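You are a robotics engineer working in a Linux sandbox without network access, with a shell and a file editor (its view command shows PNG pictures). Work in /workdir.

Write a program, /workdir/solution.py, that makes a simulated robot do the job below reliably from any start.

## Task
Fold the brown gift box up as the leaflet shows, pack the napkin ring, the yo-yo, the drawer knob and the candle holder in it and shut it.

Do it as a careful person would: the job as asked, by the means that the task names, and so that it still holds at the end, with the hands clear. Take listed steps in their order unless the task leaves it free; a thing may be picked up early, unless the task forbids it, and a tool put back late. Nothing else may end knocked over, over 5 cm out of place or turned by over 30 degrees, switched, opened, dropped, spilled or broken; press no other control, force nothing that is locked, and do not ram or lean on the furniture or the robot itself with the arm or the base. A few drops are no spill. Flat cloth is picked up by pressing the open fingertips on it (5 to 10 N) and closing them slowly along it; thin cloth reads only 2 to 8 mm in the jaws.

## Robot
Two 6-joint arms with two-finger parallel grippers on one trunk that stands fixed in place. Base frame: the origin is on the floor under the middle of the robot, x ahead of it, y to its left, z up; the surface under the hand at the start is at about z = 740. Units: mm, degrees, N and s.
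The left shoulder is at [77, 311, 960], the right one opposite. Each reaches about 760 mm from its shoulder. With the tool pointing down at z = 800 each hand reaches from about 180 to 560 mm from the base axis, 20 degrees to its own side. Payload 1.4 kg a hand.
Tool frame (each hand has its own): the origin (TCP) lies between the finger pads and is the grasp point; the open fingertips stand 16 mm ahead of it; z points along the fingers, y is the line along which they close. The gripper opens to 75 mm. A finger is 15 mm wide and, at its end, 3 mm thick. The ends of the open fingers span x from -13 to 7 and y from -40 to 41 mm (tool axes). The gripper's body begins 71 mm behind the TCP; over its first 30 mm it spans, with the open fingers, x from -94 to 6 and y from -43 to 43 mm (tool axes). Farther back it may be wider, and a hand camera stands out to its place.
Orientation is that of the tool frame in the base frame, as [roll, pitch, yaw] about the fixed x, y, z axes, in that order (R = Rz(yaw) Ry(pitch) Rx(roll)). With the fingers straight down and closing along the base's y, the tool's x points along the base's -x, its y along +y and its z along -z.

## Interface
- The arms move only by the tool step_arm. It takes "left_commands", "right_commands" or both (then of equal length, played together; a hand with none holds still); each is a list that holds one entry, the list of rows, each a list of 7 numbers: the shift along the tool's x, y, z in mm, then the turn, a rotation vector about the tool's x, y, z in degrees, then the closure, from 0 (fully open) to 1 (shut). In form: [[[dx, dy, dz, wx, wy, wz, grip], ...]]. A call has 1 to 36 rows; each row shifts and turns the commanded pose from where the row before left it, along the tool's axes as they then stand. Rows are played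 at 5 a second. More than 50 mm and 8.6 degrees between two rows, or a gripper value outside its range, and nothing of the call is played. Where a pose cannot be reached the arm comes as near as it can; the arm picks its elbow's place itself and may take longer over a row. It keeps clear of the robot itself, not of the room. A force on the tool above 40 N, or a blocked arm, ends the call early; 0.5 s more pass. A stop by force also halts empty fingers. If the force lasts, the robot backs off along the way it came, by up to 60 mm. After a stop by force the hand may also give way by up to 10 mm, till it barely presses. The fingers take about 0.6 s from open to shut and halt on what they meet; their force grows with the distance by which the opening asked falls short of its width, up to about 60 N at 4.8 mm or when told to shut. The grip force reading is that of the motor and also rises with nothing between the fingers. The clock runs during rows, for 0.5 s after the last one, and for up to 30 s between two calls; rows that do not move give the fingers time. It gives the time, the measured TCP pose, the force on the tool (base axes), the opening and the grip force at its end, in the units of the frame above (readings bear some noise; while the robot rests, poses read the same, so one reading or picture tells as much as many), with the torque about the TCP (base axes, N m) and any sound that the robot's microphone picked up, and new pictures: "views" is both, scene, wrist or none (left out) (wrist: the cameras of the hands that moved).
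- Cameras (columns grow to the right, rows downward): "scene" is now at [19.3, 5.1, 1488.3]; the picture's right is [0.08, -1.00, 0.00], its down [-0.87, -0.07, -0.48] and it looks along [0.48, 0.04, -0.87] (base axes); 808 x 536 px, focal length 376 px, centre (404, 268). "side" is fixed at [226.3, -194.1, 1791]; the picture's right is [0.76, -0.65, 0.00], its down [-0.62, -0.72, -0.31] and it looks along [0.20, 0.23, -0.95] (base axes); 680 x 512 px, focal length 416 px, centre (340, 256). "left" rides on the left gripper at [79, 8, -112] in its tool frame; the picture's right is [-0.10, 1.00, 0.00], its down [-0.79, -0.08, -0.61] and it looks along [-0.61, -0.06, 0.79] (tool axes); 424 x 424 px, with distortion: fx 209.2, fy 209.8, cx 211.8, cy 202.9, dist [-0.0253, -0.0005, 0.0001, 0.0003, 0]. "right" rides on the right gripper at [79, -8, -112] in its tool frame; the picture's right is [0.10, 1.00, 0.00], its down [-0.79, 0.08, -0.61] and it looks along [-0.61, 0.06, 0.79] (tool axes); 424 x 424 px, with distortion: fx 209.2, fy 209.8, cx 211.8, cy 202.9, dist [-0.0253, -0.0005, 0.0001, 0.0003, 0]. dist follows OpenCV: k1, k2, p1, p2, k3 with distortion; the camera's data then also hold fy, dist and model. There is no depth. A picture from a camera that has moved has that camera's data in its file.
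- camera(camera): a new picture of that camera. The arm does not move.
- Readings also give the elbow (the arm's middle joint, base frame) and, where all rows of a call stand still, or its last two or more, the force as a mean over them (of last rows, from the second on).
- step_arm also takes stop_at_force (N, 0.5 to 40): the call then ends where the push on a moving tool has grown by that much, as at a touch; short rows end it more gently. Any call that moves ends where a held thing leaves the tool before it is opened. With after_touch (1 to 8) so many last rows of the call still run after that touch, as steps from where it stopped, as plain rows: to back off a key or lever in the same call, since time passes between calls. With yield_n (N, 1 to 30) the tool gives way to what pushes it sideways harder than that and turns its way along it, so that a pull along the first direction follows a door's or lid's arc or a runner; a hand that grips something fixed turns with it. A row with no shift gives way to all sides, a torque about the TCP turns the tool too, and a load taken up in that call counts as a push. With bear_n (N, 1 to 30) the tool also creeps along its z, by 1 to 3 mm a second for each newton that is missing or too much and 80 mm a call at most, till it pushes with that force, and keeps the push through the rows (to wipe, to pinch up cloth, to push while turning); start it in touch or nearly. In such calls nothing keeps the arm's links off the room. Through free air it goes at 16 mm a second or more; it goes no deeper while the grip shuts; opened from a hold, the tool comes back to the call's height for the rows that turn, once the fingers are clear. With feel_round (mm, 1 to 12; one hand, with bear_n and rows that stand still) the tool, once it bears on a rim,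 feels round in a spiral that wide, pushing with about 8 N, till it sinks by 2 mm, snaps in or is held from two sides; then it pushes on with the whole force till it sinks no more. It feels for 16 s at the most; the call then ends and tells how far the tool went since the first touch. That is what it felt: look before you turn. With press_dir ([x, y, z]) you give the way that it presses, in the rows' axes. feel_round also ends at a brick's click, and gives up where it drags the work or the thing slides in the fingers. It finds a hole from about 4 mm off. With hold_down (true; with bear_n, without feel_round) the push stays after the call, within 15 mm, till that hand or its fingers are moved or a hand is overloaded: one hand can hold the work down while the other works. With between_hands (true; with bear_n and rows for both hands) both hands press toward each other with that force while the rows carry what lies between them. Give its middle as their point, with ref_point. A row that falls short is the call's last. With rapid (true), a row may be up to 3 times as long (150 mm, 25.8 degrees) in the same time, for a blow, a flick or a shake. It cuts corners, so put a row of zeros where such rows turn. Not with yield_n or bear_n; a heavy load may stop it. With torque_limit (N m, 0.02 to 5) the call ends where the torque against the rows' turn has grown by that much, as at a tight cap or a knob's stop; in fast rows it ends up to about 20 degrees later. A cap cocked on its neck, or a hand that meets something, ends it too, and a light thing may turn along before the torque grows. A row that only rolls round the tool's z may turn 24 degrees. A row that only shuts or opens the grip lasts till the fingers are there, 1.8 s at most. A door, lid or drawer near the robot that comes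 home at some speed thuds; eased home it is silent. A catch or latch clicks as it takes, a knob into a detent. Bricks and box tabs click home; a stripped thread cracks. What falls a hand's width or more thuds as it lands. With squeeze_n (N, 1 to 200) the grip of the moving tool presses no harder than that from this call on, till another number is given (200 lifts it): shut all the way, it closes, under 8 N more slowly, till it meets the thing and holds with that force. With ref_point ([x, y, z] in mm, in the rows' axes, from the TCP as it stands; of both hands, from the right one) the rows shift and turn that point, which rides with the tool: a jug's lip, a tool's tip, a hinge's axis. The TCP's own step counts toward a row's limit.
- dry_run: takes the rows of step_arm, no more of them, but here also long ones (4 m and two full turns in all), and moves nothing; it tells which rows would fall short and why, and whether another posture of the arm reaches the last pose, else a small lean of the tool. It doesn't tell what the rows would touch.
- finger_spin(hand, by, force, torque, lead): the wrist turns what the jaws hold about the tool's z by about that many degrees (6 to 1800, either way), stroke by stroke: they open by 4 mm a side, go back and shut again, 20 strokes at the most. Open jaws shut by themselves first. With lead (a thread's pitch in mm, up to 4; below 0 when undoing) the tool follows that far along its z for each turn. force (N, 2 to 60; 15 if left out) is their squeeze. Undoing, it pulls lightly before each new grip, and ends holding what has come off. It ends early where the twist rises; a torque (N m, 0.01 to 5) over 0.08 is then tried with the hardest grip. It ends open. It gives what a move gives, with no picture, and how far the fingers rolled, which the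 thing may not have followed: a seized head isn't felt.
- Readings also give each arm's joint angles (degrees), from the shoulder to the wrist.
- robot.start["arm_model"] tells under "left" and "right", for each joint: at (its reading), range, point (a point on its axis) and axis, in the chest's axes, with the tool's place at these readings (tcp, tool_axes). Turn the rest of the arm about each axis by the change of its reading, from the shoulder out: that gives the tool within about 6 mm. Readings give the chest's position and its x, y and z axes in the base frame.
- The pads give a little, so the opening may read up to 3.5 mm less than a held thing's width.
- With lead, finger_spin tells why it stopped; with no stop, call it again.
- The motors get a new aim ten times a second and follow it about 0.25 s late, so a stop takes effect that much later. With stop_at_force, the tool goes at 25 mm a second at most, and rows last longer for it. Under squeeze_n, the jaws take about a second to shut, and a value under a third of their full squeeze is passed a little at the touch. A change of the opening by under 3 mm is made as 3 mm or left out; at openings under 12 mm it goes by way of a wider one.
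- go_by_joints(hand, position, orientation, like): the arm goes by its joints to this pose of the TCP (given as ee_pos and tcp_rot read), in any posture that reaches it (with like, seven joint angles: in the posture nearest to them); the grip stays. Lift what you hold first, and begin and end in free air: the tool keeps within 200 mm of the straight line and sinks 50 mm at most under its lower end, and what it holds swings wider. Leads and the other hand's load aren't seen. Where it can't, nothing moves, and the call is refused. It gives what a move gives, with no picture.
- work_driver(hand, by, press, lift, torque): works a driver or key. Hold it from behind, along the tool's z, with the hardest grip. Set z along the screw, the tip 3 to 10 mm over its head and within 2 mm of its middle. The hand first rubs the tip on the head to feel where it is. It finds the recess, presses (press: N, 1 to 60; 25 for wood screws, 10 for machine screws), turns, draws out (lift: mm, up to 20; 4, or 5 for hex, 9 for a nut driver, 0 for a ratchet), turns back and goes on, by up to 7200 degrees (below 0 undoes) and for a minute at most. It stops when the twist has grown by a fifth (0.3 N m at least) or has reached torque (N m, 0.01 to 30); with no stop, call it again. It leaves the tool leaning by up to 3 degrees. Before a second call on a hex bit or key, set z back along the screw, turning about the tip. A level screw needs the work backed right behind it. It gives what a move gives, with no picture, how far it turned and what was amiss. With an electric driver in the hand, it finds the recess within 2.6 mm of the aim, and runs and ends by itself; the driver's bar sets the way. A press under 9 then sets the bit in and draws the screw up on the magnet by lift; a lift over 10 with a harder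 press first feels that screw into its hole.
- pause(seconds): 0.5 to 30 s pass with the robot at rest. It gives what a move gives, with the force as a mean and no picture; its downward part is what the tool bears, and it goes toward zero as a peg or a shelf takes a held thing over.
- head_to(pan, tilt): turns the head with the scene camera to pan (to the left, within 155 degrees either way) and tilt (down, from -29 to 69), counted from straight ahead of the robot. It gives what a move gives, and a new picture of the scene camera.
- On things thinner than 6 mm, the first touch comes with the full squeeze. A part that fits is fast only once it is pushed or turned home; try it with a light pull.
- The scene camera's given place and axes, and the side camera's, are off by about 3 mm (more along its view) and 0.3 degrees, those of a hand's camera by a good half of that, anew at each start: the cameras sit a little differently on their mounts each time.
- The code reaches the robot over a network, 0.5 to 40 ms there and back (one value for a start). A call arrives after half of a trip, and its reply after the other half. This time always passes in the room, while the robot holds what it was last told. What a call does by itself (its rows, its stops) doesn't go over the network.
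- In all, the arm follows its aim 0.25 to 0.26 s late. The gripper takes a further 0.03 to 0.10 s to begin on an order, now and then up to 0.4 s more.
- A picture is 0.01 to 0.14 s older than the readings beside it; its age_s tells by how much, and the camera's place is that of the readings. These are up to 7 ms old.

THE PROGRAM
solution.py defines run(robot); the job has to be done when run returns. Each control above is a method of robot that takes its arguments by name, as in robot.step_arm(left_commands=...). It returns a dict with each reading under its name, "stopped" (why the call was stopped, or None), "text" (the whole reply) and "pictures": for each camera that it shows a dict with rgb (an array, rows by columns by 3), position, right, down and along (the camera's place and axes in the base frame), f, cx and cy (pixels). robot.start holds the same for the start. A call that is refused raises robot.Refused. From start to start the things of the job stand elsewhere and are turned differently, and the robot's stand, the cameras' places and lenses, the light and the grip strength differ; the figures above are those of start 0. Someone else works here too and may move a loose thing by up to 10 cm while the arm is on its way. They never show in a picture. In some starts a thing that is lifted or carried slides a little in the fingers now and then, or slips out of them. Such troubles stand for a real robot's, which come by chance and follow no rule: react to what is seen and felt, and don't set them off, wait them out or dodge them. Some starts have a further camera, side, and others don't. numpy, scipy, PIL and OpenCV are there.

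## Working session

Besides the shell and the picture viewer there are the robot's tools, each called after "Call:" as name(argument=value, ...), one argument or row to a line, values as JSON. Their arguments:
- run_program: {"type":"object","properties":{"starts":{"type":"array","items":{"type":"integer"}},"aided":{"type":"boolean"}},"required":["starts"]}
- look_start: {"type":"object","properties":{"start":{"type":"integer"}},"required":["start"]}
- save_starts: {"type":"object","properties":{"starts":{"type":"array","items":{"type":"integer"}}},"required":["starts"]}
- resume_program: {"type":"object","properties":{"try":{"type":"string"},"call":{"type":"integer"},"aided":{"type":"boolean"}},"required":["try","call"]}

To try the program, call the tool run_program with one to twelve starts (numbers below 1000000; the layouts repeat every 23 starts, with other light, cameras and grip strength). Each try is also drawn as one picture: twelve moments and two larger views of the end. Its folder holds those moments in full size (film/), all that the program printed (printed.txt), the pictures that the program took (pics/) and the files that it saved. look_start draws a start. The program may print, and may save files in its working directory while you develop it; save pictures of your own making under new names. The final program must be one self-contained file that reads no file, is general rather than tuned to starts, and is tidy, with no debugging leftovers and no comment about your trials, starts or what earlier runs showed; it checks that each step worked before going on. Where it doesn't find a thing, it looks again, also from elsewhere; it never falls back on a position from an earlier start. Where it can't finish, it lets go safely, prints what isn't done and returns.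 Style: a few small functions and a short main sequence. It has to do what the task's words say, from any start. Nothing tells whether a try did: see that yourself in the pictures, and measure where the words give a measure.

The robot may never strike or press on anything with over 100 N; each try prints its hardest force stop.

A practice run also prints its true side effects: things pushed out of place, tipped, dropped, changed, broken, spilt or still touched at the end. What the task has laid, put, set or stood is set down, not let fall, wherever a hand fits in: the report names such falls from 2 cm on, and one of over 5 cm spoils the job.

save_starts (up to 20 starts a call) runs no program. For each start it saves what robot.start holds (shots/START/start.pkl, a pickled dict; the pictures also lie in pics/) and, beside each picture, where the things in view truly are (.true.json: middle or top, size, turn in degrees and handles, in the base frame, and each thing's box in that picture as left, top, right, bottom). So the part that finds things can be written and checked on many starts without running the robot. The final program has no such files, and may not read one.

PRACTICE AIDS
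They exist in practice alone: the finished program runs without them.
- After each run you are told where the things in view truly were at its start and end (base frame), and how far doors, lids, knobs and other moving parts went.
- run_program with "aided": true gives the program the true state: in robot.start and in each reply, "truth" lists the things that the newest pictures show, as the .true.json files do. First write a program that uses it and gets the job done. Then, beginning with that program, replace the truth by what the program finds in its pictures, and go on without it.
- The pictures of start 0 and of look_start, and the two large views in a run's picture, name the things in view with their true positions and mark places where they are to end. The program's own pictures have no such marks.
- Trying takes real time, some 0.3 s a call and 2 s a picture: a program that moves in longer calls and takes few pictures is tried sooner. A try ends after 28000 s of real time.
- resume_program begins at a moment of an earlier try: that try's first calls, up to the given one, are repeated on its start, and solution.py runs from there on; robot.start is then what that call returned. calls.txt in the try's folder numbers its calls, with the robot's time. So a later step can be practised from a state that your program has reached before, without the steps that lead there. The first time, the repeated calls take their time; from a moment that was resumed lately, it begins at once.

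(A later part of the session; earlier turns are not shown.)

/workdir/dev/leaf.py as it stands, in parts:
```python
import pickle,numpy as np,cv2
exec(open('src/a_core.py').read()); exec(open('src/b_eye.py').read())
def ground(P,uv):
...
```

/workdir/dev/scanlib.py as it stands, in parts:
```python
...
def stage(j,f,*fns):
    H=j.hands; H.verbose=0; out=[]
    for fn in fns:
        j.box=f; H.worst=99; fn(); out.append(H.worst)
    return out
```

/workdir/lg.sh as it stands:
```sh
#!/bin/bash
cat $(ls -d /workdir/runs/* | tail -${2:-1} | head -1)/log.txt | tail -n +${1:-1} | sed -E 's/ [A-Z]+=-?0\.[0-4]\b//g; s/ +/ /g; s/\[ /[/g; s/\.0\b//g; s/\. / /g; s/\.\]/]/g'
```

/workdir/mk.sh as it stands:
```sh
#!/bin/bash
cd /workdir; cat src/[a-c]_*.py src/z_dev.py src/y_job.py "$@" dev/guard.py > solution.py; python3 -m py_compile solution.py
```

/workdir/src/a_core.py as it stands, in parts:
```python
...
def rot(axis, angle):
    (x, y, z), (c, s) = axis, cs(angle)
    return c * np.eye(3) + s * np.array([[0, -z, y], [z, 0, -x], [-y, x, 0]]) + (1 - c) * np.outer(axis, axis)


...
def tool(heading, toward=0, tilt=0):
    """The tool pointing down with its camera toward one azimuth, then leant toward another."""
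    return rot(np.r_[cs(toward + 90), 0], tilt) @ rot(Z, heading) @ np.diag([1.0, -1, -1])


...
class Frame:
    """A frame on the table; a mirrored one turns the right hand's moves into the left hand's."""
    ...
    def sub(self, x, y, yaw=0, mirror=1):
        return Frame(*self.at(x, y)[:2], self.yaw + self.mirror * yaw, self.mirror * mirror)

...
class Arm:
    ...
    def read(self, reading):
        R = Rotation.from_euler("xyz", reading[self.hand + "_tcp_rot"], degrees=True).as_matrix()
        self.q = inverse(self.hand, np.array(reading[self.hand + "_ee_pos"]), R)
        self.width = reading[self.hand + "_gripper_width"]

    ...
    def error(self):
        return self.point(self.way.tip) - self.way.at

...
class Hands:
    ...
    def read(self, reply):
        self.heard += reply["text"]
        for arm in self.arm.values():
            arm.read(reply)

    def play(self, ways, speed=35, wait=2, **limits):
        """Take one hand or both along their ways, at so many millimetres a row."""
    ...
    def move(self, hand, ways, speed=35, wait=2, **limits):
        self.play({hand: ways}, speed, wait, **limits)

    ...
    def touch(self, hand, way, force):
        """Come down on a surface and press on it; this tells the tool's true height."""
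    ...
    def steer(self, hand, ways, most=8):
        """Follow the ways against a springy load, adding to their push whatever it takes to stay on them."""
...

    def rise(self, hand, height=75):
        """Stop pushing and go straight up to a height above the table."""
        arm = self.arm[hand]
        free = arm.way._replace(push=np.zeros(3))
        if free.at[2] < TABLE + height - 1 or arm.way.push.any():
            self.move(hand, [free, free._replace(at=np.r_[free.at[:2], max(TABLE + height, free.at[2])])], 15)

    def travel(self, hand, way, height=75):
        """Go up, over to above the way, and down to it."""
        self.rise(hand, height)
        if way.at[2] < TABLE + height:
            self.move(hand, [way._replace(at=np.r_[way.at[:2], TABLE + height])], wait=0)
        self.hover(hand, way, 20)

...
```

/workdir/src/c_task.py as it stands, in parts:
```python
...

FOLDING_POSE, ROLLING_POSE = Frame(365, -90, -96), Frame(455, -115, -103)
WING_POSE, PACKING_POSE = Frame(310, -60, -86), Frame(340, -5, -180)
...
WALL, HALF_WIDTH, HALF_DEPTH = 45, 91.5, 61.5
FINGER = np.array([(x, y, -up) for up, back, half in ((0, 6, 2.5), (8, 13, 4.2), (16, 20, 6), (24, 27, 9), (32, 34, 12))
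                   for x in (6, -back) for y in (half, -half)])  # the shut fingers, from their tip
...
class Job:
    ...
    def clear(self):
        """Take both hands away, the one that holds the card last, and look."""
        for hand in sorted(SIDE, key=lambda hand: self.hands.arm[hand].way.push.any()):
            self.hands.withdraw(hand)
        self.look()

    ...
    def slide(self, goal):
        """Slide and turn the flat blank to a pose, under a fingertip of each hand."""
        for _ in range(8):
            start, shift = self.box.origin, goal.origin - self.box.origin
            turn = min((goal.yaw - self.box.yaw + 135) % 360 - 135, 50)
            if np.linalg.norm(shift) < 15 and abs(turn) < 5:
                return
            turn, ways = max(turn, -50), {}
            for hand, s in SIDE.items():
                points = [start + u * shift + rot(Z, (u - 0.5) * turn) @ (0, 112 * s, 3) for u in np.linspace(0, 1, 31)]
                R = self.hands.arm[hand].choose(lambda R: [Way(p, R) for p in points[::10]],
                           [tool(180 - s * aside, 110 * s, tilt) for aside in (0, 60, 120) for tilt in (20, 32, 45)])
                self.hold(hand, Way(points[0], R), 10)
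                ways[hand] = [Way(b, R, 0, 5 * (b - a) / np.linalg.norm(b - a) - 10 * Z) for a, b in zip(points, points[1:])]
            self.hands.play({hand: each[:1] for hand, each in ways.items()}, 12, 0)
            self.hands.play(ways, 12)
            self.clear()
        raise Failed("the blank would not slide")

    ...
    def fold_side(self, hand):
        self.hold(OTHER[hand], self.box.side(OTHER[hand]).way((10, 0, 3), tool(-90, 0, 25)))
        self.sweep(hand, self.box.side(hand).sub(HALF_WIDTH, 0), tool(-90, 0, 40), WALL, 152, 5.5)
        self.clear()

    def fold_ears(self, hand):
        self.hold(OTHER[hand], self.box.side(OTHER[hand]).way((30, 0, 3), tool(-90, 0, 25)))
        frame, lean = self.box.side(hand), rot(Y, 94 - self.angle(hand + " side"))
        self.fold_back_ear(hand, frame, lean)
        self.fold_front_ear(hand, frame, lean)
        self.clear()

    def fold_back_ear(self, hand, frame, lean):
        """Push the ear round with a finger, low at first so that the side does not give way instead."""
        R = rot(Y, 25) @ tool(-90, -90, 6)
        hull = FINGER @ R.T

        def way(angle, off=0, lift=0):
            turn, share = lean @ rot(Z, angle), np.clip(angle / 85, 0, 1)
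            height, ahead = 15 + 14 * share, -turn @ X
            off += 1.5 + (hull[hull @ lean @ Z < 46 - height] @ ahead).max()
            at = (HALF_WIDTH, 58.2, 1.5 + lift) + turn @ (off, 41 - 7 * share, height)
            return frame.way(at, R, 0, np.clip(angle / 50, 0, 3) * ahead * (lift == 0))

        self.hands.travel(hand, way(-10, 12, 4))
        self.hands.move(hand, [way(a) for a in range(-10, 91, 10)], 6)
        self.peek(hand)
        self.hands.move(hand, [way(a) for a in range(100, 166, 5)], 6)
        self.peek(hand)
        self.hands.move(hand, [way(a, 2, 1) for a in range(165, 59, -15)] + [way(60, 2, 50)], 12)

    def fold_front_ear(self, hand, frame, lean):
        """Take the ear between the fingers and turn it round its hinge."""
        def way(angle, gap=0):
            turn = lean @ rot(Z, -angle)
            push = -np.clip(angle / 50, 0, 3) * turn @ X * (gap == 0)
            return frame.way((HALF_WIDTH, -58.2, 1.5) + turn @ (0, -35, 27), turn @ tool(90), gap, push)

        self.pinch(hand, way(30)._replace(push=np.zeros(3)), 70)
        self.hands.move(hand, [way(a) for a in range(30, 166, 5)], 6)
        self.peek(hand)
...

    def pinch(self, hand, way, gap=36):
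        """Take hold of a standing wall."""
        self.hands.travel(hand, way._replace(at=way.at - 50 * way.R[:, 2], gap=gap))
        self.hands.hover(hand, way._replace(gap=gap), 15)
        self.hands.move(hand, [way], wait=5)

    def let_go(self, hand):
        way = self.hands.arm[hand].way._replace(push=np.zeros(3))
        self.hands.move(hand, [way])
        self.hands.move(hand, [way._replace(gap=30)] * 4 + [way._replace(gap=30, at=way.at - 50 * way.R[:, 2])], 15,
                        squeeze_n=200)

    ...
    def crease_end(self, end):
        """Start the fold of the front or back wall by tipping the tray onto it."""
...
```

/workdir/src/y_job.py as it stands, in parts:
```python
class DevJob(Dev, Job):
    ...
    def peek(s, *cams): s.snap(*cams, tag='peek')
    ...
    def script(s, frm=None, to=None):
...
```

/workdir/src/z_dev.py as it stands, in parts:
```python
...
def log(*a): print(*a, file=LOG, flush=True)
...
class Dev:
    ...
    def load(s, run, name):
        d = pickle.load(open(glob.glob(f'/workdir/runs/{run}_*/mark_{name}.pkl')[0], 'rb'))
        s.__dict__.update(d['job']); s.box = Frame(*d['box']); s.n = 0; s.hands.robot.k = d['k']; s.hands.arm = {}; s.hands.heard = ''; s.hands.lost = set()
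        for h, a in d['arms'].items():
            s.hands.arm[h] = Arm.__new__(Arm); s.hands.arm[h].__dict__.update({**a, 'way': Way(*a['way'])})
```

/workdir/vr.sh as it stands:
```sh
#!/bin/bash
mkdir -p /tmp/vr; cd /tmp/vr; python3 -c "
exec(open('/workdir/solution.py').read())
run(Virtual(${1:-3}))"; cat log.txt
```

```bash
cd /workdir && cat src/z_dev.py src/y_job.py dev/f1.py dev/f2.py dev/show.py dev/scanlib.py dev/scan.py
```

```text
# ================= development rig (not part of the final program)
import pickle, glob, os
LOG = open('log.txt', 'w')
np.set_printoptions(precision=0, suppress=True, linewidth=200)
def log(*a): print(*a, file=LOG, flush=True)
BALLS = [((0, 0, 12), 6, 1), ((-10, 0, -20), 16, 1), ((-25, 0, -48), 24, 1)] + [((x, y, -78), 22, 0) for x in (-15, -44, -72) for y in (-22, 22)] + [((-44, 0, z), 32, 0) for z in (-110, -140, -170)] + [((84, 0, -118), 22, 0), ((20, 0, -105), 12, 0), ((50, 0, -105), 12, 0)]
BALLS += [((x, y * k, z), r, 0) for x, y, z, r in ((-88, 50, -64, 12), (12, 46, -60, 10), (-40, 52, -70, 14), (-64, 50, -68, 12), (-14, 50, -66, 12)) for k in (1, -1)]
def balls(hand, q, gap):
    p, R = forward(hand, q); out = [[*(p + R @ (np.array(c) + [0, s * f * gap / 2, 0])), r] for c, r, f in BALLS for s in ((-1, 1) if f else (1,))]
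    R = rot(Z, -SIDE[hand] * q[0]); p = np.array([60, 300 * SIDE[hand], 960]) + R @ (20, 0, 0)
    for bend, link, bs in ((q[1], (0, 0, 264), []), (q[2] - 90, (245, 0, 60), [(-121, 0, 14, 52)]), (q[3], (74, 0, 0), [(7, 0, 67, 34), (-26, 0, 66, 34), (-60, 0, 9, 47)])):
        R = R @ rot(Y, bend); p = p + R @ link; out += [[*(p + R @ b[:3]), b[3]] for b in bs]
    return np.array(out)
LEAF = Frame(565, 25, -85)
def leaflet(A):
    L = LEAF.local(A[:, :3]); return (np.hypot(np.maximum(L[:, 0], 0), np.maximum(np.maximum(L[:, 2] * .578 - L[:, 1] * .816, 0), L[:, 2] - 265)) - A[:, 3]).min()
class Counter:
    def __init__(s, robot): s.robot = robot; s.k = 0; s.start = robot.start; s.Refused = getattr(robot, 'Refused', Exception)
    def __getattr__(s, a):
        f = getattr(s.robot, a)
        def call(**kw):
            r = f(**kw); s.k += 1
            if 'clock' in r: s.last = r
            return r
        return call
class Virtual:
    def __init__(s, n): s.start = pickle.load(open(f'/workdir/shots/{n}/start.pkl', 'rb')); s.n = n
class DevHands(Hands):
    verbose = 1
    def __init__(s, robot):
        s.virtual = isinstance(robot, Virtual)
        if 'left_ee_pos' in robot.start: super().__init__(Counter(robot))
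        else: s.robot = Counter(robot)
    def play(s, ways, speed=35, wait=2, **limits):
        import sys
        f = sys._getframe(1); names = []
        while f and len(names) < 2:
            if f.f_code.co_name not in ('move', 'm', 'play'): names.append(f.f_code.co_name)
            f = f.f_back
        if s.virtual:
            for hand, ws in ways.items():
                arm, oth = s.arm[hand], s.arm[OTHER[hand]]
                st = arm.steps(ws, max(speed, 25)); m = min((arm.room([w]), i) for i, w in enumerate(st)); d = lf = 999
                O = balls(oth.hand, oth.goal, oth.way.gap)
                for w in st:
                    arm.rows(w); A = balls(hand, arm.goal, w.gap)
                    if len(ways) == 1: d = min(d, (np.linalg.norm(A[:, None, :3] - O[None, :, :3], axis=2) - A[:, 3:] - O[:, 3]).min())
                    lf = min(lf, leaflet(A))
                arm.q = arm.goal + FLEX * arm.lead + BACKLASH * arm.sense
                s.worst = np.minimum(getattr(s, 'worst', 99), (m[0], d, lf))
                if s.verbose and (m[0] < 3 or d < 5 or lf < 10):
                    w = st[m[1]]; log('!!', hand[0], '<'.join(names), f'room {m[0]:.0f} arms {d:.0f} leaf {lf:.0f}', w.at, inverse(hand, w.at - w.R @ w.tip, w.R))
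            return
        h0 = len(s.heard); B = s.job.box; ok = True
        try: super().play(ways, speed, wait, **limits)
        except Failed as e: ok = False; err = e
        extra = [l for l in s.heard[h0:].replace('clock', '\nclock').split('\n') if l and not l.startswith(('left_', 'right_', 'chest', 'head', 'clock', 'stops so far')) and 'joints allow' not in l]
        if extra: log('   TEXT', names, extra)
        for hand, ws in ways.items():
            arm, w = s.arm[hand], ws[-1]
            if not ok or (s.verbose and names[0] not in ('hover', 'rise', 'travel', 'withdraw', 'crank', 'touch', 'steer')) or s.verbose > 1:
                log(f"{s.robot.last['clock']:.0f}", hand[0], '<'.join(names), B.local(arm.point(w.tip)), 'e', (arm.point(w.tip) - w.at) @ B.R, 'F', np.array(s.robot.last[hand + '_wrist_force']) @ B.R, f'w{arm.width:.1f}', '' if ok else 'STOP')
        if not ok: raise err
    def hover(s, hand, way, speed=35):
        super().hover(hand, way, speed); e = s.arm[hand].error()
        if not s.virtual and np.linalg.norm(e) > 5: log("   hover error", hand[0], e @ s.job.box.R)
    def crank(s, hand, path, start, end, force, most):
        tr = []
        def p(a, f):
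            if not tr or tr[-1][1] != round(f, 1): tr.append((int(a), round(float(f), 1)))
            return path(a, f)
        f = super().crank(hand, p, start, end, force, most)
        if not s.virtual: log('   crank', ' '.join(f'{a}:{f}' for a, f in tr))
        return f
    def steer(s, hand, ways, **k):
        for_log = []; mv = s.move
        def m(h, w, *a, **kw): mv(h, w, *a, **kw); for_log.append(str(s.arm[h].error() @ s.job.box.R))
        s.move = m
        try: super().steer(hand, ways, **k)
        finally: del s.move
        if not s.virtual: log('   steer', *for_log, 'push', s.arm[hand].way.push @ s.job.box.R)
    def touch(s, hand, way, force):
        super().touch(hand, way, force)
        if not s.virtual and s.verbose: log('   height', hand[0], round(s.arm[hand].height, 1))
class Dev:
    """mixin: truth, snapshots, marks"""
    n = 0
    def note(s, r):
        t = r.get('truth') or []
        t = t['things'] if isinstance(t, dict) else t
        seen = {x['name'].replace('brown gift box ', '').replace('brown gift ', ''): x for x in t}
        s.T = {**getattr(s, 'T', {}), **seen}; return seen
    def snap(s, *cams, tag=''):
        if s.hands.virtual: return {}
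        seen = {}
        for c in cams:
            r = s.hands.robot.camera(camera=c); pickle.dump(r, open(f'snap{s.n:03d}_{c}.pkl', 'wb')); seen.update(s.note(r))
        ab = lambda n: ''.join(w[0] for w in n.split()).upper() if n != 'lid' else 'LID'
        b = seen.get('box')
        log(f'   #{s.n}', tag, *((b['centre'], b['yaw'], b['tilt']) if b else '?'), ' '.join(f"{ab(n)}={t['now']:.0f}" for n, t in sorted(seen.items()) if 'now' in t and abs(t['now']) > 1.5))
        s.n += 1; return seen
    def reframe(s, *cams):
        b = s.snap(*cams).get('box')
        if b: s.box = Frame(*b['centre'][:2], b['yaw'])
    def mark(s, name):
        if s.hands.virtual: return log('--', name)
        log('MARK', name, 'call', s.hands.robot.k)
        pickle.dump({'job': {k: v for k, v in s.__dict__.items() if k not in ('hands', 'robot', 'box')}, 'box': (*s.box.origin[:2], s.box.yaw), 'k': s.hands.robot.k,
                     'arms': {h: {**a.__dict__, 'way': tuple(a.way), 'views': []} for h, a in s.hands.arm.items()}}, open(f'mark_{name}.pkl', 'wb'))
    def load(s, run, name):
        d = pickle.load(open(glob.glob(f'/workdir/runs/{run}_*/mark_{name}.pkl')[0], 'rb'))
        s.__dict__.update(d['job']); s.box = Frame(*d['box']); s.n = 0; s.hands.robot.k = d['k']; s.hands.arm = {}; s.hands.heard = ''; s.hands.lost = set()
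        for h, a in d['arms'].items():
            s.hands.arm[h] = Arm.__new__(Arm); s.hands.arm[h].__dict__.update({**a, 'way': Way(*a['way'])})

class DevJob(Dev, Job):
    squeeze = 30
    def __init__(s, robot):
        Job.__init__(s, DevHands(robot)); s.hands.job = s; s.box = FOLDING_POSE; s.T = {}; s.note(robot.start)
    def look(s, *cams): s.reframe(*(cams or ('scene',)))
    def peek(s, *cams): s.snap(*cams, tag='peek')
    def angle(s, name):
        if s.hands.virtual: return getattr(s, 'va', {}).get(name, 82)
        return s.T[name]['now']
    def calibrate_by(s, hand):
        if s.hands.virtual: return
        m = Job.calibrate_by(s, hand); log('calib', hand, m, np.round(s.hands.arm[hand].offset, 1).tolist())
    def find(s, name, *cams):
        if cams: s.snap(*cams, tag=name)
        return np.r_[s.T[name]['centre'][:2], 740]
    def script(s, frm=None, to=None):
        steps = [('parked', lambda: (s.clear(), s.calibrate(), [s.park(n) for n in PLACES], s.clear())),
                 ('placed', lambda: (s.slide(FOLDING_POSE), s.calibrate())),
                 ('creased', lambda: [s.crease_side(h) for h in SIDE]),
                 ('sides', lambda: [s.fold_side(h) for h in SIDE]),
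                 ('ears', lambda: [s.fold_ears(h) for h in SIDE]),
                 ('ends', lambda: (s.crease_end(1), s.carry(ROLLING_POSE), s.crease_end(-1))),
                 ('front', s.roll_front),
                 ('wings', lambda: (s.carry(WING_POSE), [s.fold_wing(h) for h in SIDE])),
                 ('flap', lambda: (s.carry(PACKING_POSE), s.fold_lid_flap())),
                 ('packed', lambda: [s.pack(n) for n in PLACES]),
                 ('shut', s.shut)]
        names = [n for n, f in steps]
        for n, f in steps[names.index(frm) + 1 if frm else 0:names.index(to) + 1 if to else None]:
            f(); s.mark(n)
def run(robot):
    j = DevJob(robot); j.hands.verbose = 0; j.script()
def run(robot):
    j = DevJob(robot); H = j.hands; V = H.virtual
    P = Frame(350,-15,-180)
    if V: j.box = P; j.va = {'left side':90,'right side':90}; j.clear()
    else: j.load('060','flap')
    j.shut(); j.snap('left','right')
import sys,glob,pickle,cv2,numpy as np
sys.path.insert(0,'/workdir/dev')
from mont import mont
# show.py run cols width spec...   spec: 3r / 3l / 3s / 3d [:x0,y0,x1,y1]
run=sorted(glob.glob('/workdir/runs/*'))[int(sys.argv[1])] if sys.argv[1].startswith('-') else glob.glob(f'/workdir/runs/{sys.argv[1]}_*')[0]
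ims=[]
for s in sys.argv[4:]:
    s,*crop=s.split(':'); c={'r':'right','l':'left','s':'scene','d':'side'}[s[-1]]
    im=pickle.load(open(f'{run}/snap{int(s[:-1]):03d}_{c}.pkl','rb'))['pictures'][c]['rgb'][...,::-1].copy()
    b=list(map(int,crop[0].split(','))) if crop else {'s':(250,100,560,400),'d':(190,110,510,420)}.get(s[-1],(0,0,424,300))
    im=im[b[1]:b[3],b[0]:b[2]]; w=int(sys.argv[3])
    im=cv2.resize(im,(w,im.shape[0]*w//im.shape[1]),interpolation=cv2.INTER_CUBIC)
    im=((im/255.)**.8*255).astype('u1')
    cv2.putText(im,s,(5,20),0,.7,(0,0,255),2); ims.append(im)
mont(ims,int(sys.argv[2]),'/workdir/v/m.png')
def blank_leaf(f, y0=-999):
    P=np.array([f.at(x,y) for x,y in OUTLINE]); return leaflet(np.c_[P,np.zeros(len(P))])
def stage(j,f,*fns):
    H=j.hands; H.verbose=0; out=[]
    for fn in fns:
        j.box=f; H.worst=99; fn(); out.append(H.worst)
    return out
def run(robot):
    j = DevJob(robot); H = j.hands; j.clear(); j.squeeze=30
    import itertools, json
    j.va={'left side':90,'right side':90}
    for x,y,yaw in itertools.product((305,325),(-45,-75),(-84,-91,-98)):
        f=Frame(x,y,yaw)
        log(x,y,yaw,*stage(j,ROLLING_POSE,lambda:j.carry(f)),*stage(j,f,lambda:j.fold_wing('left'),lambda:j.fold_wing('right'),lambda:j.carry(PACKING_POSE)))
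    global LEAF
    LF=pickle.load(open('/workdir/dev/leaf.pkl','rb'))
    for n in range(23):
        T={}
        for f in glob.glob(f'/workdir/shots/{n}/pics/*.true.json'):
            t=json.load(open(f)); t=t['things'] if isinstance(t,dict) else t
            for x in t: T[x['name']]=x
        j.T=T; b=T['brown gift box']; f=Frame(*b['centre'][:2],b['yaw']); LEAF=Frame(*LF[n])
        def sl():
            j.look=lambda: setattr(j,'box',FOLDING_POSE if abs(j.box.yaw-FOLDING_POSE.yaw)<50 else Frame(*FOLDING_POSE.origin[:2],wrap(j.box.yaw+50)))
            j.slide(FOLDING_POSE); del j.look
        log(n,*stage(j,f,sl)) if n in (1,5,11,12,13,15,16) else 0
```

```bash
cd /workdir; cat dev/guard.py; ls dev; ls runs | tail -12; nproc; free -g
```

```text
_run = run
def run(robot):
    try: _run(robot)
    except Failed as e:
        import traceback; log('FAILED', e, [f.name for f in traceback.extract_tb(e.__traceback__)][2:-1])
calfit.pkl
e1.py
e10.py
e11.py
e2.py
e3.py
e4.py
e5.py
e6.py
e7.py
e8.py
e9.py
f1.py
f2.py
fake.py
g1.py
gfit.py
guard.py
kin.py
leaf.pkl
leaf.py
lib0.py
lib1.py
lib2.py
mont.py
packopt.py
pre.py
prim.py
scan.py
scanlib.py
show.py
t1.py
t10.py
t2.py
t3.py
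t4.py
t5.py
t6.py
t7.py
t8.py
t9.py
top.py
v1.py
vis0.py
055_start3
056_start3
057_start3
058_start3
059_start3
060_start3
061_start3
062_start3
063_start3
064_start3
065_start1
066_start1
2
               total        used        free      shared  buff/cache   available
Mem:               3           0           3           0           0           3
Swap:              0           0           0
```

```bash
cd /workdir && ./lg.sh | tail -60
```

```text
 #0 [315, -69, 741] -80 0 
calib left 156 [-3, 1.1, -1.4, 1.9, -4, 0.2]
calib left 142 [-2.8, 1.4, -2.6, 3.2, -3.9, 0.2]
calib left 113 [-3.1, 1.7, -3.3, 4.1, -4.2, -0.1]
calib right 165 [1.4, -0.8, -0.5, 0.9, 2.4, -0.3]
calib right 133 [-0.3, 0.3, -0.1, -0.5, 0.8, -2.2]
calib right 119 [-0.2, -0.9, 1, -0.7, 1, -2]
 #1 candle holder [315, -69, 741] -80 0 
 #2 peek [315, -69, 741] -80 0 
 #3 peek [315, -69, 741] -80 0 
 #4 yo-yo [315, -69, 741] -80 0 
 #5 peek [315, -69, 741] -80 0 
 #6 peek [315, -69, 741] -80 0 
 #7 napkin ring [315, -69, 741] -80 0 
 #8 peek [315, -69, 741] -80 0 
 #9 peek [315, -69, 741] -80 0 
 #10 drawer knob [315, -69, 741] -80 0 
 #11 peek [315, -69, 741] -80 0 
 #12 peek [315, -69, 741] -80 0 
 #13 [315, -69, 741] -80 0 
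MARK parked call 97
 #14 [349, -87, 742] -87 0 
 #15 [352, -89, 742] -90 0 
 #16 [358, -91, 741] -91 0 
 #17 [358, -90, 742] -91 0 
 #18 [358, -89, 742] -91 0 
 #19 [358, -90, 742] -92 0 
calib left 123 [-2.6, 0.9, -2.2, 3.4, -3.9, 0.4]
calib left 156 [-2.9, 1.4, -2.8, 3.7, -4.1, -0.1]
calib left 124 [-3, 1.5, -3.1, 4, -4.1, -0.2]
calib right 100 [-0.1, -1.4, 1.3, -0.4, 1, -1.7]
calib right 165 [-0.3, -1.1, 1.3, -0.7, 0.9, -2]
calib right 128 [-0.3, -1, 1.1, -0.6, 0.9, -1.9]
MARK placed call 203
 #20 peek [357, -66, 803] -92 42 BW=12 LLW=8 LS=42 RS=8
 #21 [357, -90, 741] -92 0 LS=14
 #22 peek [356, -110, 799] -91 39 BW=11 FW=2 LS=32 RLW=6 RS=38
 #23 [357, -89, 742] -92 0 LS=16 RS=12
MARK creased call 237
 crank 25:2 35:2.6 35:3.3 40:3.6 50:4.6 55:4.8 65:5.4 70:5.6 85:5.8 115:5.9 130:5.6 152:6.5 152:7.2 152:7.8 152:8.4 152:8.9
 #24 peek [357, -89, 741] -92 0 LBE=-18 LFE=-18 LS=143 RS=12
 #25 [357, -89, 741] -92 0 RS=12
 crank 25:2 35:3.3 35:4.3 35:5.1 35:5.8 35:6.4 40:6.6 55:5.1 70:4.2 85:3.7 100:3.4 115:3.2 140:3.9 140:4.4 145:4.8 152:5.9 152:6.9 152:7.8 152:8.6 152:9.2 152:9.8
 #26 peek [357, -89, 741] -92 0 LBE=-5 LFE=-5 LS=83 RBE=-32 RFE=-32 RS=148
 #27 [357, -89, 741] -92 0 RBE=-13 RFE=-13 RS=86
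MARK sides call 307
 #28 peek [357, -89, 741] -92 0 LBE=100 LS=85 RBE=-13 RFE=-13 RS=86
 #29 peek [356, -89, 741] -92 0 LBE=172 LFE=-5 LS=66 RBE=-13 RFE=-13 RS=86
 hover error l [-5 1 -0]
 TEXT ['hover', 'hover'] ["left hand out of reach, approached as far as the arm can: row 1 (row 1: the arm would meet the robot's body; short by 3 mm and 0 degrees)"]
567 l hover<hover [-94 -88 68] e [-15 1 37] F [1 0 1] w70.4 STOP
FAILED an arm was stopped ['script', '<lambda>', 'fold_ears', 'fold_front_ear', 'pinch', 'hover', 'hover', 'move', 'play', 'play']
```

View /workdir/start0/pics/000_scene.png

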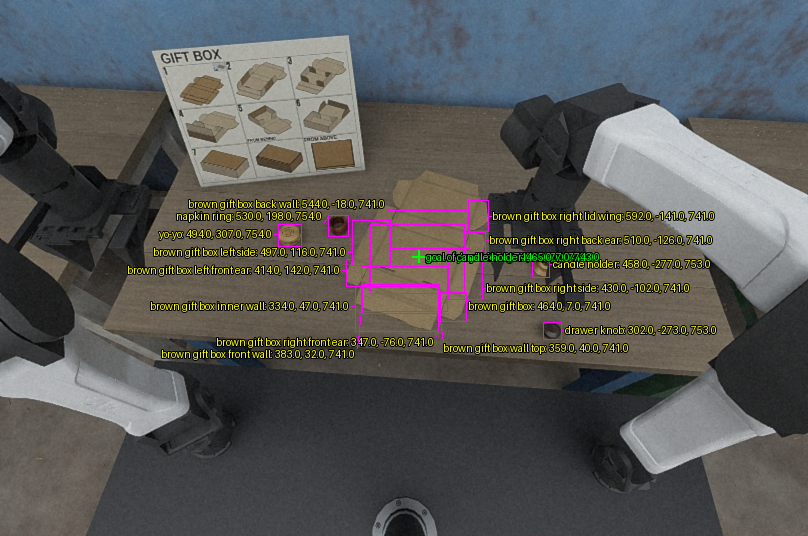

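```bash
cd /workdir && python3 - <<'E'
import re
p='src/c_task.py'; s=open(p).read()
s=s.replace("Frame(365, -90, -96)","Frame(370, -95, -96)")
s=s.replace("WALL, 152, 5.5)","WALL, 143, 5.5)")
a=s.index("    def fold_back_ear"); b=s.index("    def pinch(")
s=s[:a]+'''    def fold_back_ear(self, hand, frame, lean):
        """Push the ear round with a fingertip, low down so that the side does not give way instead."""
        def way(angle, off=0, lift=0):
            turn, R = lean @ rot(Z, angle), tool(180 + max(90 - angle, 0), 0, np.interp(angle, (0, 90), (18, 7)))
            at = (HALF_WIDTH, 58.2, 1.5 + lift) + turn @ (off + np.interp(angle, (0, 90), (5, 8)), 40, 13)
            return frame.way(at, turn @ R, 0, -np.clip(angle / 50, 0, 3) * turn @ X * (lift == 0))

        self.hands.travel(hand, way(-10, 12, 4))
        self.hands.move(hand, [way(a) for a in range(-10, 91, 10)], 6)
        self.peek(hand)
        self.hands.move(hand, [way(a) for a in range(100, 166, 5)], 6)
        self.peek(hand)
        self.hands.move(hand, [way(a, 2, 1) for a in range(165, 59, -15)] + [way(60, 2, 50)], 12)

    def fold_front_ear(self, hand, frame, lean):
        """Take the ear between the fingers and turn it round its hinge."""
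        def way(angle, gap=0):
            turn = lean @ rot(Z, -angle)
            push = -np.clip(angle / 50, 0, 3) * turn @ X * (gap == 0)
            return frame.way((HALF_WIDTH, -58.2, 1.5) + turn @ (0, -35, 27), turn @ tool(90, 90, 10), gap, push)

        self.pinch(hand, way(30)._replace(push=np.zeros(3)), 70)
        self.hands.move(hand, [way(a) for a in range(30, 166, 5)], 6)
        self.peek(hand)
        self.hands.move(hand, [way(a) for a in range(160, 99, -10)] + [way(88)._replace(push=np.zeros(3))], 8)
        self.let_go(hand)

'''+s[b:]
s=s.replace("way((30, 0, 3), tool(-90, 0, 25)))\n        frame, lean","way((42, 0, 3), tool(-90, 0, 25)))\n        frame, lean")
s=s.replace("5 * (b - a) / np.linalg.norm(b - a) - 10 * Z","6.5 * (b - a) / np.linalg.norm(b - a) - 10 * Z")
s=s.replace("            self.hands.play(ways, 12)\n","            self.hands.play(ways, 12)\n            self.hands.steer({hand: each[-1:] for hand, each in ways.items()})\n")
s=s.replace("np.linalg.norm(shift) < 15 and abs(turn) < 5","np.linalg.norm(shift) < 12 and abs(turn) < 4")
s=re.sub(r'hands.steer\("right", (.*)\)\n', r'hands.steer({"right": \1})\n', s)
open(p,'w').write(s)
p='src/a_core.py'; s=open(p).read()
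a=s.index("    def steer("); b=s.index("    def rise(")
s=s[:a]+'''    def steer(self, ways, most=8):
        """Follow the ways against a load, adding to their push whatever it takes to stay on them."""
        extra = {hand: np.zeros(3) for hand in ways}
        for step in zip(*ways.values()):
            for _ in range(4):
                self.play({hand: [way._replace(push=way.push + extra[hand])] for hand, way in zip(ways, step)}, 5, 1)
                for hand in ways:
                    extra[hand] -= 0.18 * self.arm[hand].error()
                    extra[hand] *= most / max(np.linalg.norm(extra[hand]), most)
                if all(np.linalg.norm(self.arm[hand].error()) < 3 for hand in ways):
                    break

'''+s[b:]
open(p,'w').write(s)
p='src/z_dev.py'; s=open(p).read()
a=s.index("    def steer("); b=s.index("    def touch(")
s=s[:a]+'''    def steer(s, ways, **k):
        k0 = s.robot.k; super().steer(ways, **k)
        if not s.virtual: log('   steer', s.robot.k - k0, *[f'{h[0]} e {s.arm[h].error() @ s.job.box.R} push {s.arm[h].way.push @ s.job.box.R}' for h in ways])
'''+s[b:]
open(p,'w').write(s)
E
cat > dev/f3.py <<'E'
def run(robot):
    j = DevJob(robot); H = j.hands; j.clear()
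    for f in (FOLDING_POSE, FOLDING_POSE.sub(0,-12), FOLDING_POSE.sub(0,12), FOLDING_POSE.sub(12,0,4),FOLDING_POSE.sub(-12,0,-4)):
        for a in (70,85):
            j.va={'left side':a,'right side':a}
            log(f.origin,f.yaw,a,*stage(j,f,lambda:j.fold_ears('left'),lambda:j.fold_ears('right'),lambda:j.crease_end(1)))
    H.verbose=1; j.box=FOLDING_POSE; j.fold_ears('left'); j.fold_ears('right')
E
./mk.sh dev/scanlib.py dev/f3.py && ./vr.sh
```

```text
[370. -95. 740.] -96 70 [-9. 19. -1.] [-18.  12.  98.] [13. 99. 99.]
[370. -95. 740.] -96 85 [ -9. -17.  13.] [ -1. -20.  97.] [ 7. 99. 99.]
[358. -94. 740.] -96 70 [-9. 19.  6.] [-17.  12.  99.] [10. 99. 99.]
[358. -94. 740.] -96 85 [ -9. -17.  20.] [  1. -20.  99.] [ 7. 99. 99.]
[382. -96. 740.] -96 70 [ -9.  19. -12.] [-19.  12.  84.] [11. 99. 99.]
[382. -96. 740.] -96 85 [ -9. -18.   1.] [ -2. -20.  83.] [11. 99. 99.]
[ 369. -107.  740.] -92 70 [-9. 19.  2.] [-30.  12.  99.] [10. 99. 64.]
[ 369. -107.  740.] -92 85 [ -9. -16.  15.] [-10. -20.  98.] [ 9. 99. 99.]
[371. -83. 740.] -100 70 [ -9.  19. -12.] [-7. 12. 81.] [10. 99. 99.]
[371. -83. 740.] -100 85 [ -9. -16.  -3.] [  9. -20.  80.] [ 9. 99. 99.]
!! l fold_back_ear<fold_ears room -9 arms 32 leaf 3 [476. -20. 756.] [28. 87. 14. 76. 66. 22.]
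!! l fold_back_ear<fold_ears room -9 arms -16 leaf 62 [412. -39. 760.] [42. 84. 14. 84. 84. -9.]
!! l fold_back_ear<fold_ears room -9 arms -15 leaf 40 [410. -38. 761.] [ 43.  84.  14.  84.  84. -13.]
!! l rise<travel room -9 arms 76 leaf 70 [462. -41. 809.] [33. 81. 14. 88. 73. 25.]
!! l hover<hover room -9 arms 49 leaf 75 [418. -29. 816.] [ 37.  78.  14.  89.  73. -11.]
!! r fold_back_ear<fold_ears room 37 arms -20 leaf 145 [ 427. -155.  761.] [15. 51. 80. 52. 80. 15.]
!! r fold_back_ear<fold_ears room 27 arms -18 leaf 145 [ 449. -167.  809.] [10. 52. 68. 65. 74. 15.]
!! r hover<hover room -1 arms 35 leaf 181 [ 280. -176.  819.] [  26.    1.  138.   41.   74. -119.]
!! r hover<hover room 1 arms 75 leaf 271 [ 277. -170.  795.] [  28.    5.  141.   34.   74. -117.]
!! r pinch<fold_front_ear room 3 arms 75 leaf 294 [ 274. -164.  771.] [  30.   10.  143.   26.   74. -115.]
!! r fold_front_ear<fold_ears room 3 arms 29 leaf 242 [ 274. -164.  771.] [  30.   10.  143.   26.   74. -115.]
```

```bash
cd /workdir && grep -E '#|MARK' runs/044*/log.txt | sed -E 's/ [A-Z]+=-?0\.[0-4]\b//g; s/ +/ /g; s/\.0\b//g' | tail -22; ls runs/066*/ | grep -v snap; grep -iE "side|ear" runs/066*/*.txt | grep -v "^runs/066_start1/log" | head -8 | cut -c1-300
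```

```text
 #12 peek [400, 27, 799] -95 39 BW=9 LLW=12 LS=38 RS=9
 #13 [399, 7, 742] -95 0 LS=12
 #14 peek [397, -14, 799] -94 39 BW=11 FW=2 LS=35 RS=38
 #15 [399, 7, 742] -95 0 LS=15 RS=12
MARK creased call 121
 #16 peek [398, 7, 741] -95 0 LBE=-15 LFE=-16 LS=142 RS=12
 #17 [398, 7, 741] -95 0 LBE=-2 LFE=-2 LS=81 RS=12
 #18 peek [398, 7, 741] -95 0 LBE=-2 LFE=-2 LS=81 RBE=-3 RFE=-3 RS=136
 #19 [398, 7, 741] -95 0 LBE=-2 LFE=-2 LS=81 RS=71
MARK sides call 155
 #20 peek [398, 7, 741] -95 0 LBE=96 LS=80 RS=71
 #21 peek [398, 7, 741] -95 0 LBE=165 LFE=-2 LS=73 RS=71
 #22 peek [402, 9, 741] -97 0 LBE=87 LFE=162 LS=79 RS=71
 #23 [400, 9, 741] -96 0 LBE=87 LFE=87 LS=80 RS=71
 #24 peek [401, 10, 741] -96 0 LBE=86 LFE=87 LS=83 RBE=104 RS=73
 #25 peek [401, 10, 741] -96 0 LBE=86 LFE=87 LS=83 RBE=172 RS=57
 #26 peek [401, 10, 741] -96 0 LBE=85 LFE=87 LS=83 RBE=91 RFE=164 RS=66
 #27 [401, 10, 741] -96 0 LBE=85 LFE=87 LS=81 RBE=91 RFE=87 RS=67
MARK ears call 206
 #28 peek [373, 13, 786] -97 46 FW=46 LBE=85 LFE=86 RBE=91 RFE=86 RS=66
 #29 [452, 3, 742] -89 0 FW=20 LBE=85 LFE=86 LS=81 RBE=91 RFE=86 RS=68
MARK frontcrease call 219
calls.txt
film
film.png
log.txt
mark_creased.pkl
mark_parked.pkl
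mark_placed.pkl
mark_sides.pkl
pics
printed.txt
solution.py
```

```bash
cd /workdir && python3 - <<'E'
p='src/c_task.py'; s=open(p).read()
a=s.index("    def fold_back_ear"); b=s.index("    def pinch(")
s=s[:a]+'''    def fold_back_ear(self, hand, frame, lean):
        """Push the ear round with a finger, low at first so that the side does not give way instead."""
        R = rot(Y, 25) @ tool(-90, -90, 6)
        hull = FINGER @ R.T

        def way(angle, off=0, lift=0):
            turn, share = lean @ rot(Z, angle), np.clip(angle / 85, 0, 1)
            height, ahead = 15 + 14 * share, -turn @ X
            off += 1.5 + (hull[hull @ lean @ Z < 46 - height] @ ahead).max()
            at = (HALF_WIDTH, 58.2, 1.5 + lift) + turn @ (off, 41 - 3 * share, height)
            return frame.way(at, R, 0, np.clip(angle / 50, 0, 2.5) * ahead * (lift == 0))

        self.hands.travel(hand, way(-10, 12, 4))
        self.hands.move(hand, [way(a) for a in range(-10, 161, 10)], 6)
        self.peek(hand)
        self.hands.move(hand, [way(a, 2, 1) for a in range(160, 59, -20)] + [way(60, 2, 50)], 12)

    def fold_front_ear(self, hand, frame, lean):
        """Take the ear between the fingers and turn it round its hinge."""
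        def way(angle, off=0):
            turn = lean @ rot(Z, -angle)
            push = -np.clip(angle / 50, 0, 3) * turn @ X * (off == 0)
            return frame.way((HALF_WIDTH, -58.2, 1.5) + turn @ (off, -35, 27), turn @ tool(90, 90, 8), 0, push)

        self.pinch(hand, way(38, 6), 74)
        self.hands.move(hand, [way(a) for a in range(40, 166, 5)], 6)
        self.peek(hand)
        self.hands.move(hand, [way(a) for a in range(160, 99, -10)] + [way(88)._replace(push=np.zeros(3))], 8)
        self.let_go(hand)

'''+s[b:]
s=s.replace("way((42, 0, 3), tool(-90, 0, 25)))\n        frame, lean","way((34, 0, 3), tool(-90, 0, 25)))\n        frame, lean")
open(p,'w').write(s)
E
./mk.sh dev/scanlib.py dev/f3.py && ./vr.sh
```

```text
[370. -95. 740.] -96 70 [14. 51. 23.] [-7. 50. 99.] [13. 99. 99.]
[370. -95. 740.] -96 85 [18. 27. 28.] [10. 20. 99.] [ 7. 99. 99.]
[358. -94. 740.] -96 70 [15. 51. 30.] [-6. 50. 99.] [10. 99. 99.]
[358. -94. 740.] -96 85 [13. 27. 35.] [ 8. 20. 99.] [ 7. 99. 99.]
[382. -96. 740.] -96 70 [12. 51.  9.] [-8. 50. 86.] [11. 99. 99.]
[382. -96. 740.] -96 85 [20. 27. 14.] [ 8. 20. 85.] [11. 99. 99.]
[ 369. -107.  740.] -92 70 [15. 51. 28.] [-19.  50.  99.] [10. 99. 64.]
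[ 369. -107.  740.] -92 85 [14. 27. 31.] [ 0. 19. 99.] [ 9. 99. 99.]
[371. -83. 740.] -100 70 [ 5. 51.  3.] [ 5. 50. 83.] [10. 99. 99.]
[371. -83. 740.] -100 85 [14. 26.  8.] [10. 20. 82.] [ 9. 99. 99.]
```

```bash
cd /workdir && sed -i 's/rot(Y, 94 - self.angle(hand + " side"))/rot(Y, min(94 - self.angle(hand + " side"), 14))/; s/Frame(370, -95, -96)/Frame(370, -92, -97)/' src/c_task.py && cat > dev/f2.py <<'E'
def run(robot):
    j = DevJob(robot); j.hands.verbose = 0
    j.load('066','parked'); j.script('parked')
E
./mk.sh dev/f2.py
```

```text
(no output)
```

Call:
resume_program(
  try="066_start1",
  call=97,
  aided=true,
)

```text
start 1: the program ran to its end; ended at 507 s after 185 calls; force stops 0; side effects: gift box is still touched; gift box left back ear is still touched; picture: runs/067_start1/film.png
truly, at the start (base frame, mm): brown gift box middle [315.0, -69.0, 741.0], turned -80.0 degrees; napkin ring middle [374.0, 238.0, 754.0], turned -19.0 degrees; brown gift box inside top [317.0, -69.0, 743.0], turned -80.0 degrees; yo-yo middle [262.0, 174.0, 754.0], turned 93.0 degrees; drawer knob middle [336.0, -310.0, 753.0], turned 1.0 degrees; candle holder middle [253.0, -388.0, 753.0], turned -74.0 degrees; brown gift box right side middle [335.0, -182.0, 741.0], turned to 0.0 degrees (shut 90.0, open 0.0); brown gift box right back ear middle [418.0, -167.0, 741.0], turned to 0.0 degrees (shut 90.0, open 0.0); brown gift box right front ear middle [250.0, -197.0, 741.0], turned to -0.0 degrees (shut 90.0, open 0.0); brown gift box left side middle [295.0, 43.0, 741.0], turned to 0.0 degrees (shut 90.0, open 0.0); brown gift box left front ear middle [210.0, 28.0, 741.0], turned to -0.0 degrees (shut 90.0, open 0.0); brown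 gift box left back ear middle [378.0, 57.0, 741.0], turned to 0.0 degrees (shut 90.0, open 0.0); brown gift box right lid wing middle [497.0, -142.0, 741.0], turned to 0.0 degrees (shut 90.0, open 0.0); brown gift box front wall middle [232.0, -84.0, 741.0], turned to -0.0 degrees (shut 90.0, open 0.0); brown gift box wall top middle [207.0, -89.0, 741.0], turned to -0.0 degrees (shut 90.0, open 0.0); brown gift box inner wall middle [182.0, -93.0, 741.0], turned to 0.0 degrees (shut 90.0, open 0.0)
truly, at the end (base frame, mm): brown gift box middle [370.0, -88.0, 741.0], turned -97.0 degrees; napkin ring middle [424.0, 284.0, 754.0], turned -20.0 degrees; brown gift box inside top [371.0, -88.0, 743.0], turned -97.0 degrees; yo-yo middle [423.0, 365.0, 754.0], turned 95.0 degrees; drawer knob middle [355.0, -434.0, 753.0], turned 0.0 degrees; candle holder middle [427.0, -441.0, 753.0], turned -71.0 degrees; brown gift box right front ear middle [271.0, -176.0, 762.0], turned to -0.7 degrees (shut 90.0, open 0.0); brown gift box left side middle [382.0, 7.0, 764.0], turned to 80.6 degrees (shut 90.0, open 0.0); brown gift box left front ear middle [319.0, -14.0, 768.0], turned to 86.6 degrees (shut 90.0, open 0.0); brown gift box left back ear middle [442.0, -26.0, 768.0], turned to 77.2 degrees (shut 90.0, open 0.0); brown gift box front wall middle [286.0, -77.0, 742.0], turned to 0.1 degrees (shut 90.0, open 0.0); brown gift box back wall middle [453.0, -98.0, 741.0], turned to 0.2 degrees (shut 90.0, open 0.0); brown gift box right side middle [357.0, -186.0, 763.0], turned to 69.2 degrees (shut 90.0, open 0.0); brown gift box wall top middle [260.0, -74.0, 742.0], turned to -0.0 degrees (shut 90.0, open 0.0); brown gift box inner wall middle [235.0, -70.0,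 742.0], turned to -0.0 degrees (shut 90.0, open 0.0); brown gift box right back ear middle [420.0, -171.0, 771.0], turned to 85.3 degrees (shut 90.0, open 0.0)
truly, parts that move: brown gift box right side turns from 90 (shut) to 0 (open) degrees: 0 at the start, -0.1 to 140.6 on the way, 69.2 at the end; brown gift box right back ear turns from 90 (shut) to 0 (open) degrees: 0 at the start, -12.6 to 163.9 on the way, 85.3 at the end; brown gift box right front ear turns from 90 (shut) to 0 (open) degrees: -0 at the start, -12.7 to 0.2 on the way, -0.7 at the end; brown gift box left side turns from 90 (shut) to 0 (open) degrees: 0 at the start, -0.2 to 138 on the way, 80.6 at the end; brown gift box left front ear turns from 90 (shut) to 0 (open) degrees: -0 at the start, -6.3 to 162.3 on the way, 86.6 at the end; brown gift box left back ear turns from 90 (shut) to 0 (open) degrees: 0 at the start, -6.3 to 165.9 on the way, 77.2 at the end; brown gift box right lid wing turns from 90 (shut) to 0 (open) degrees: 0 at the start, 0 to 6.4 on the way, 1.2 at the end; brown gift box front wall turns from 90 (shut) to 0 (open) degrees: -0 at the start, -0 to 2.3 on the way, 0.1 at the end
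```

```bash
cd /workdir; ./lg.sh | grep -v calib
```

```text
 steer 4 l e [11 19 -2] push [5 4 -9] r e [7 4 0] push [1 3 -10]
 #0 [375, -97, 741] -93 0 
 steer 4 l e [-3 -6 -1] push [-6 7 -10] r e [-1 -2 1] push [-3 -6 -10]
 #1 [371, -91, 742] -97 0 
MARK placed call 151
 #2 peek [373, -68, 802] -98 41 BW=12 LS=40 RS=8
 #3 [370, -91, 742] -98 0 
 #4 peek [367, -110, 799] -98 38 BW=11 FW=2 LS=35 RLW=6 RS=38
 #5 [370, -90, 742] -98 0 RS=11
MARK creased call 185
 hover error l [-0 -5 -5]
 crank 25:2 35:3.1 35:3.8 40:4.2 50:4.9 55:5.1 70:5.2 100:4.6 115:4.2 130:3.7 143:4.2 143:4.8
 #6 peek [370, -90, 741] -98 0 LBE=-6 LFE=-6 LS=138 RS=11
 #7 [370, -89, 741] -98 0 RS=11
 crank 25:2 35:3.7 35:4.9 35:6.1 35:7.1 35:7.7 40:7.2 55:6.2 70:5.2 85:4.8 130:4.7 140:5.2 143:5.6
 #8 peek [370, -89, 741] -98 0 LS=77 RBE=-13 RFE=-13 RS=141
 #9 [370, -89, 741] -98 0 RS=78
MARK sides call 243
 #10 peek [370, -89, 741] -98 0 LBE=166 LS=72 RS=78
 #11 peek [369, -88, 741] -98 0 LBE=87 LFE=162 LS=75 RS=78
 #12 [369, -88, 741] -98 0 RS=78
 hover error l [-0 -4 -4]
 #13 peek [369, -88, 741] -98 0 LBE=78 LFE=87 LS=80 RBE=164 RS=76
 TEXT ['hover', 'hover'] ["right hand out of reach, approached as far as the arm can: row 4 (row 4: the arm would meet the robot's body; short by 10 mm and 0 degrees)"]
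507 r hover<hover [91 -93 39] e [10 -3 7] F [0 0 2] w73.6 STOP
FAILED an arm was stopped ['script', '<lambda>', 'fold_ears', 'fold_front_ear', 'pinch', 'hover', 'hover', 'move', 'play', 'play']
```

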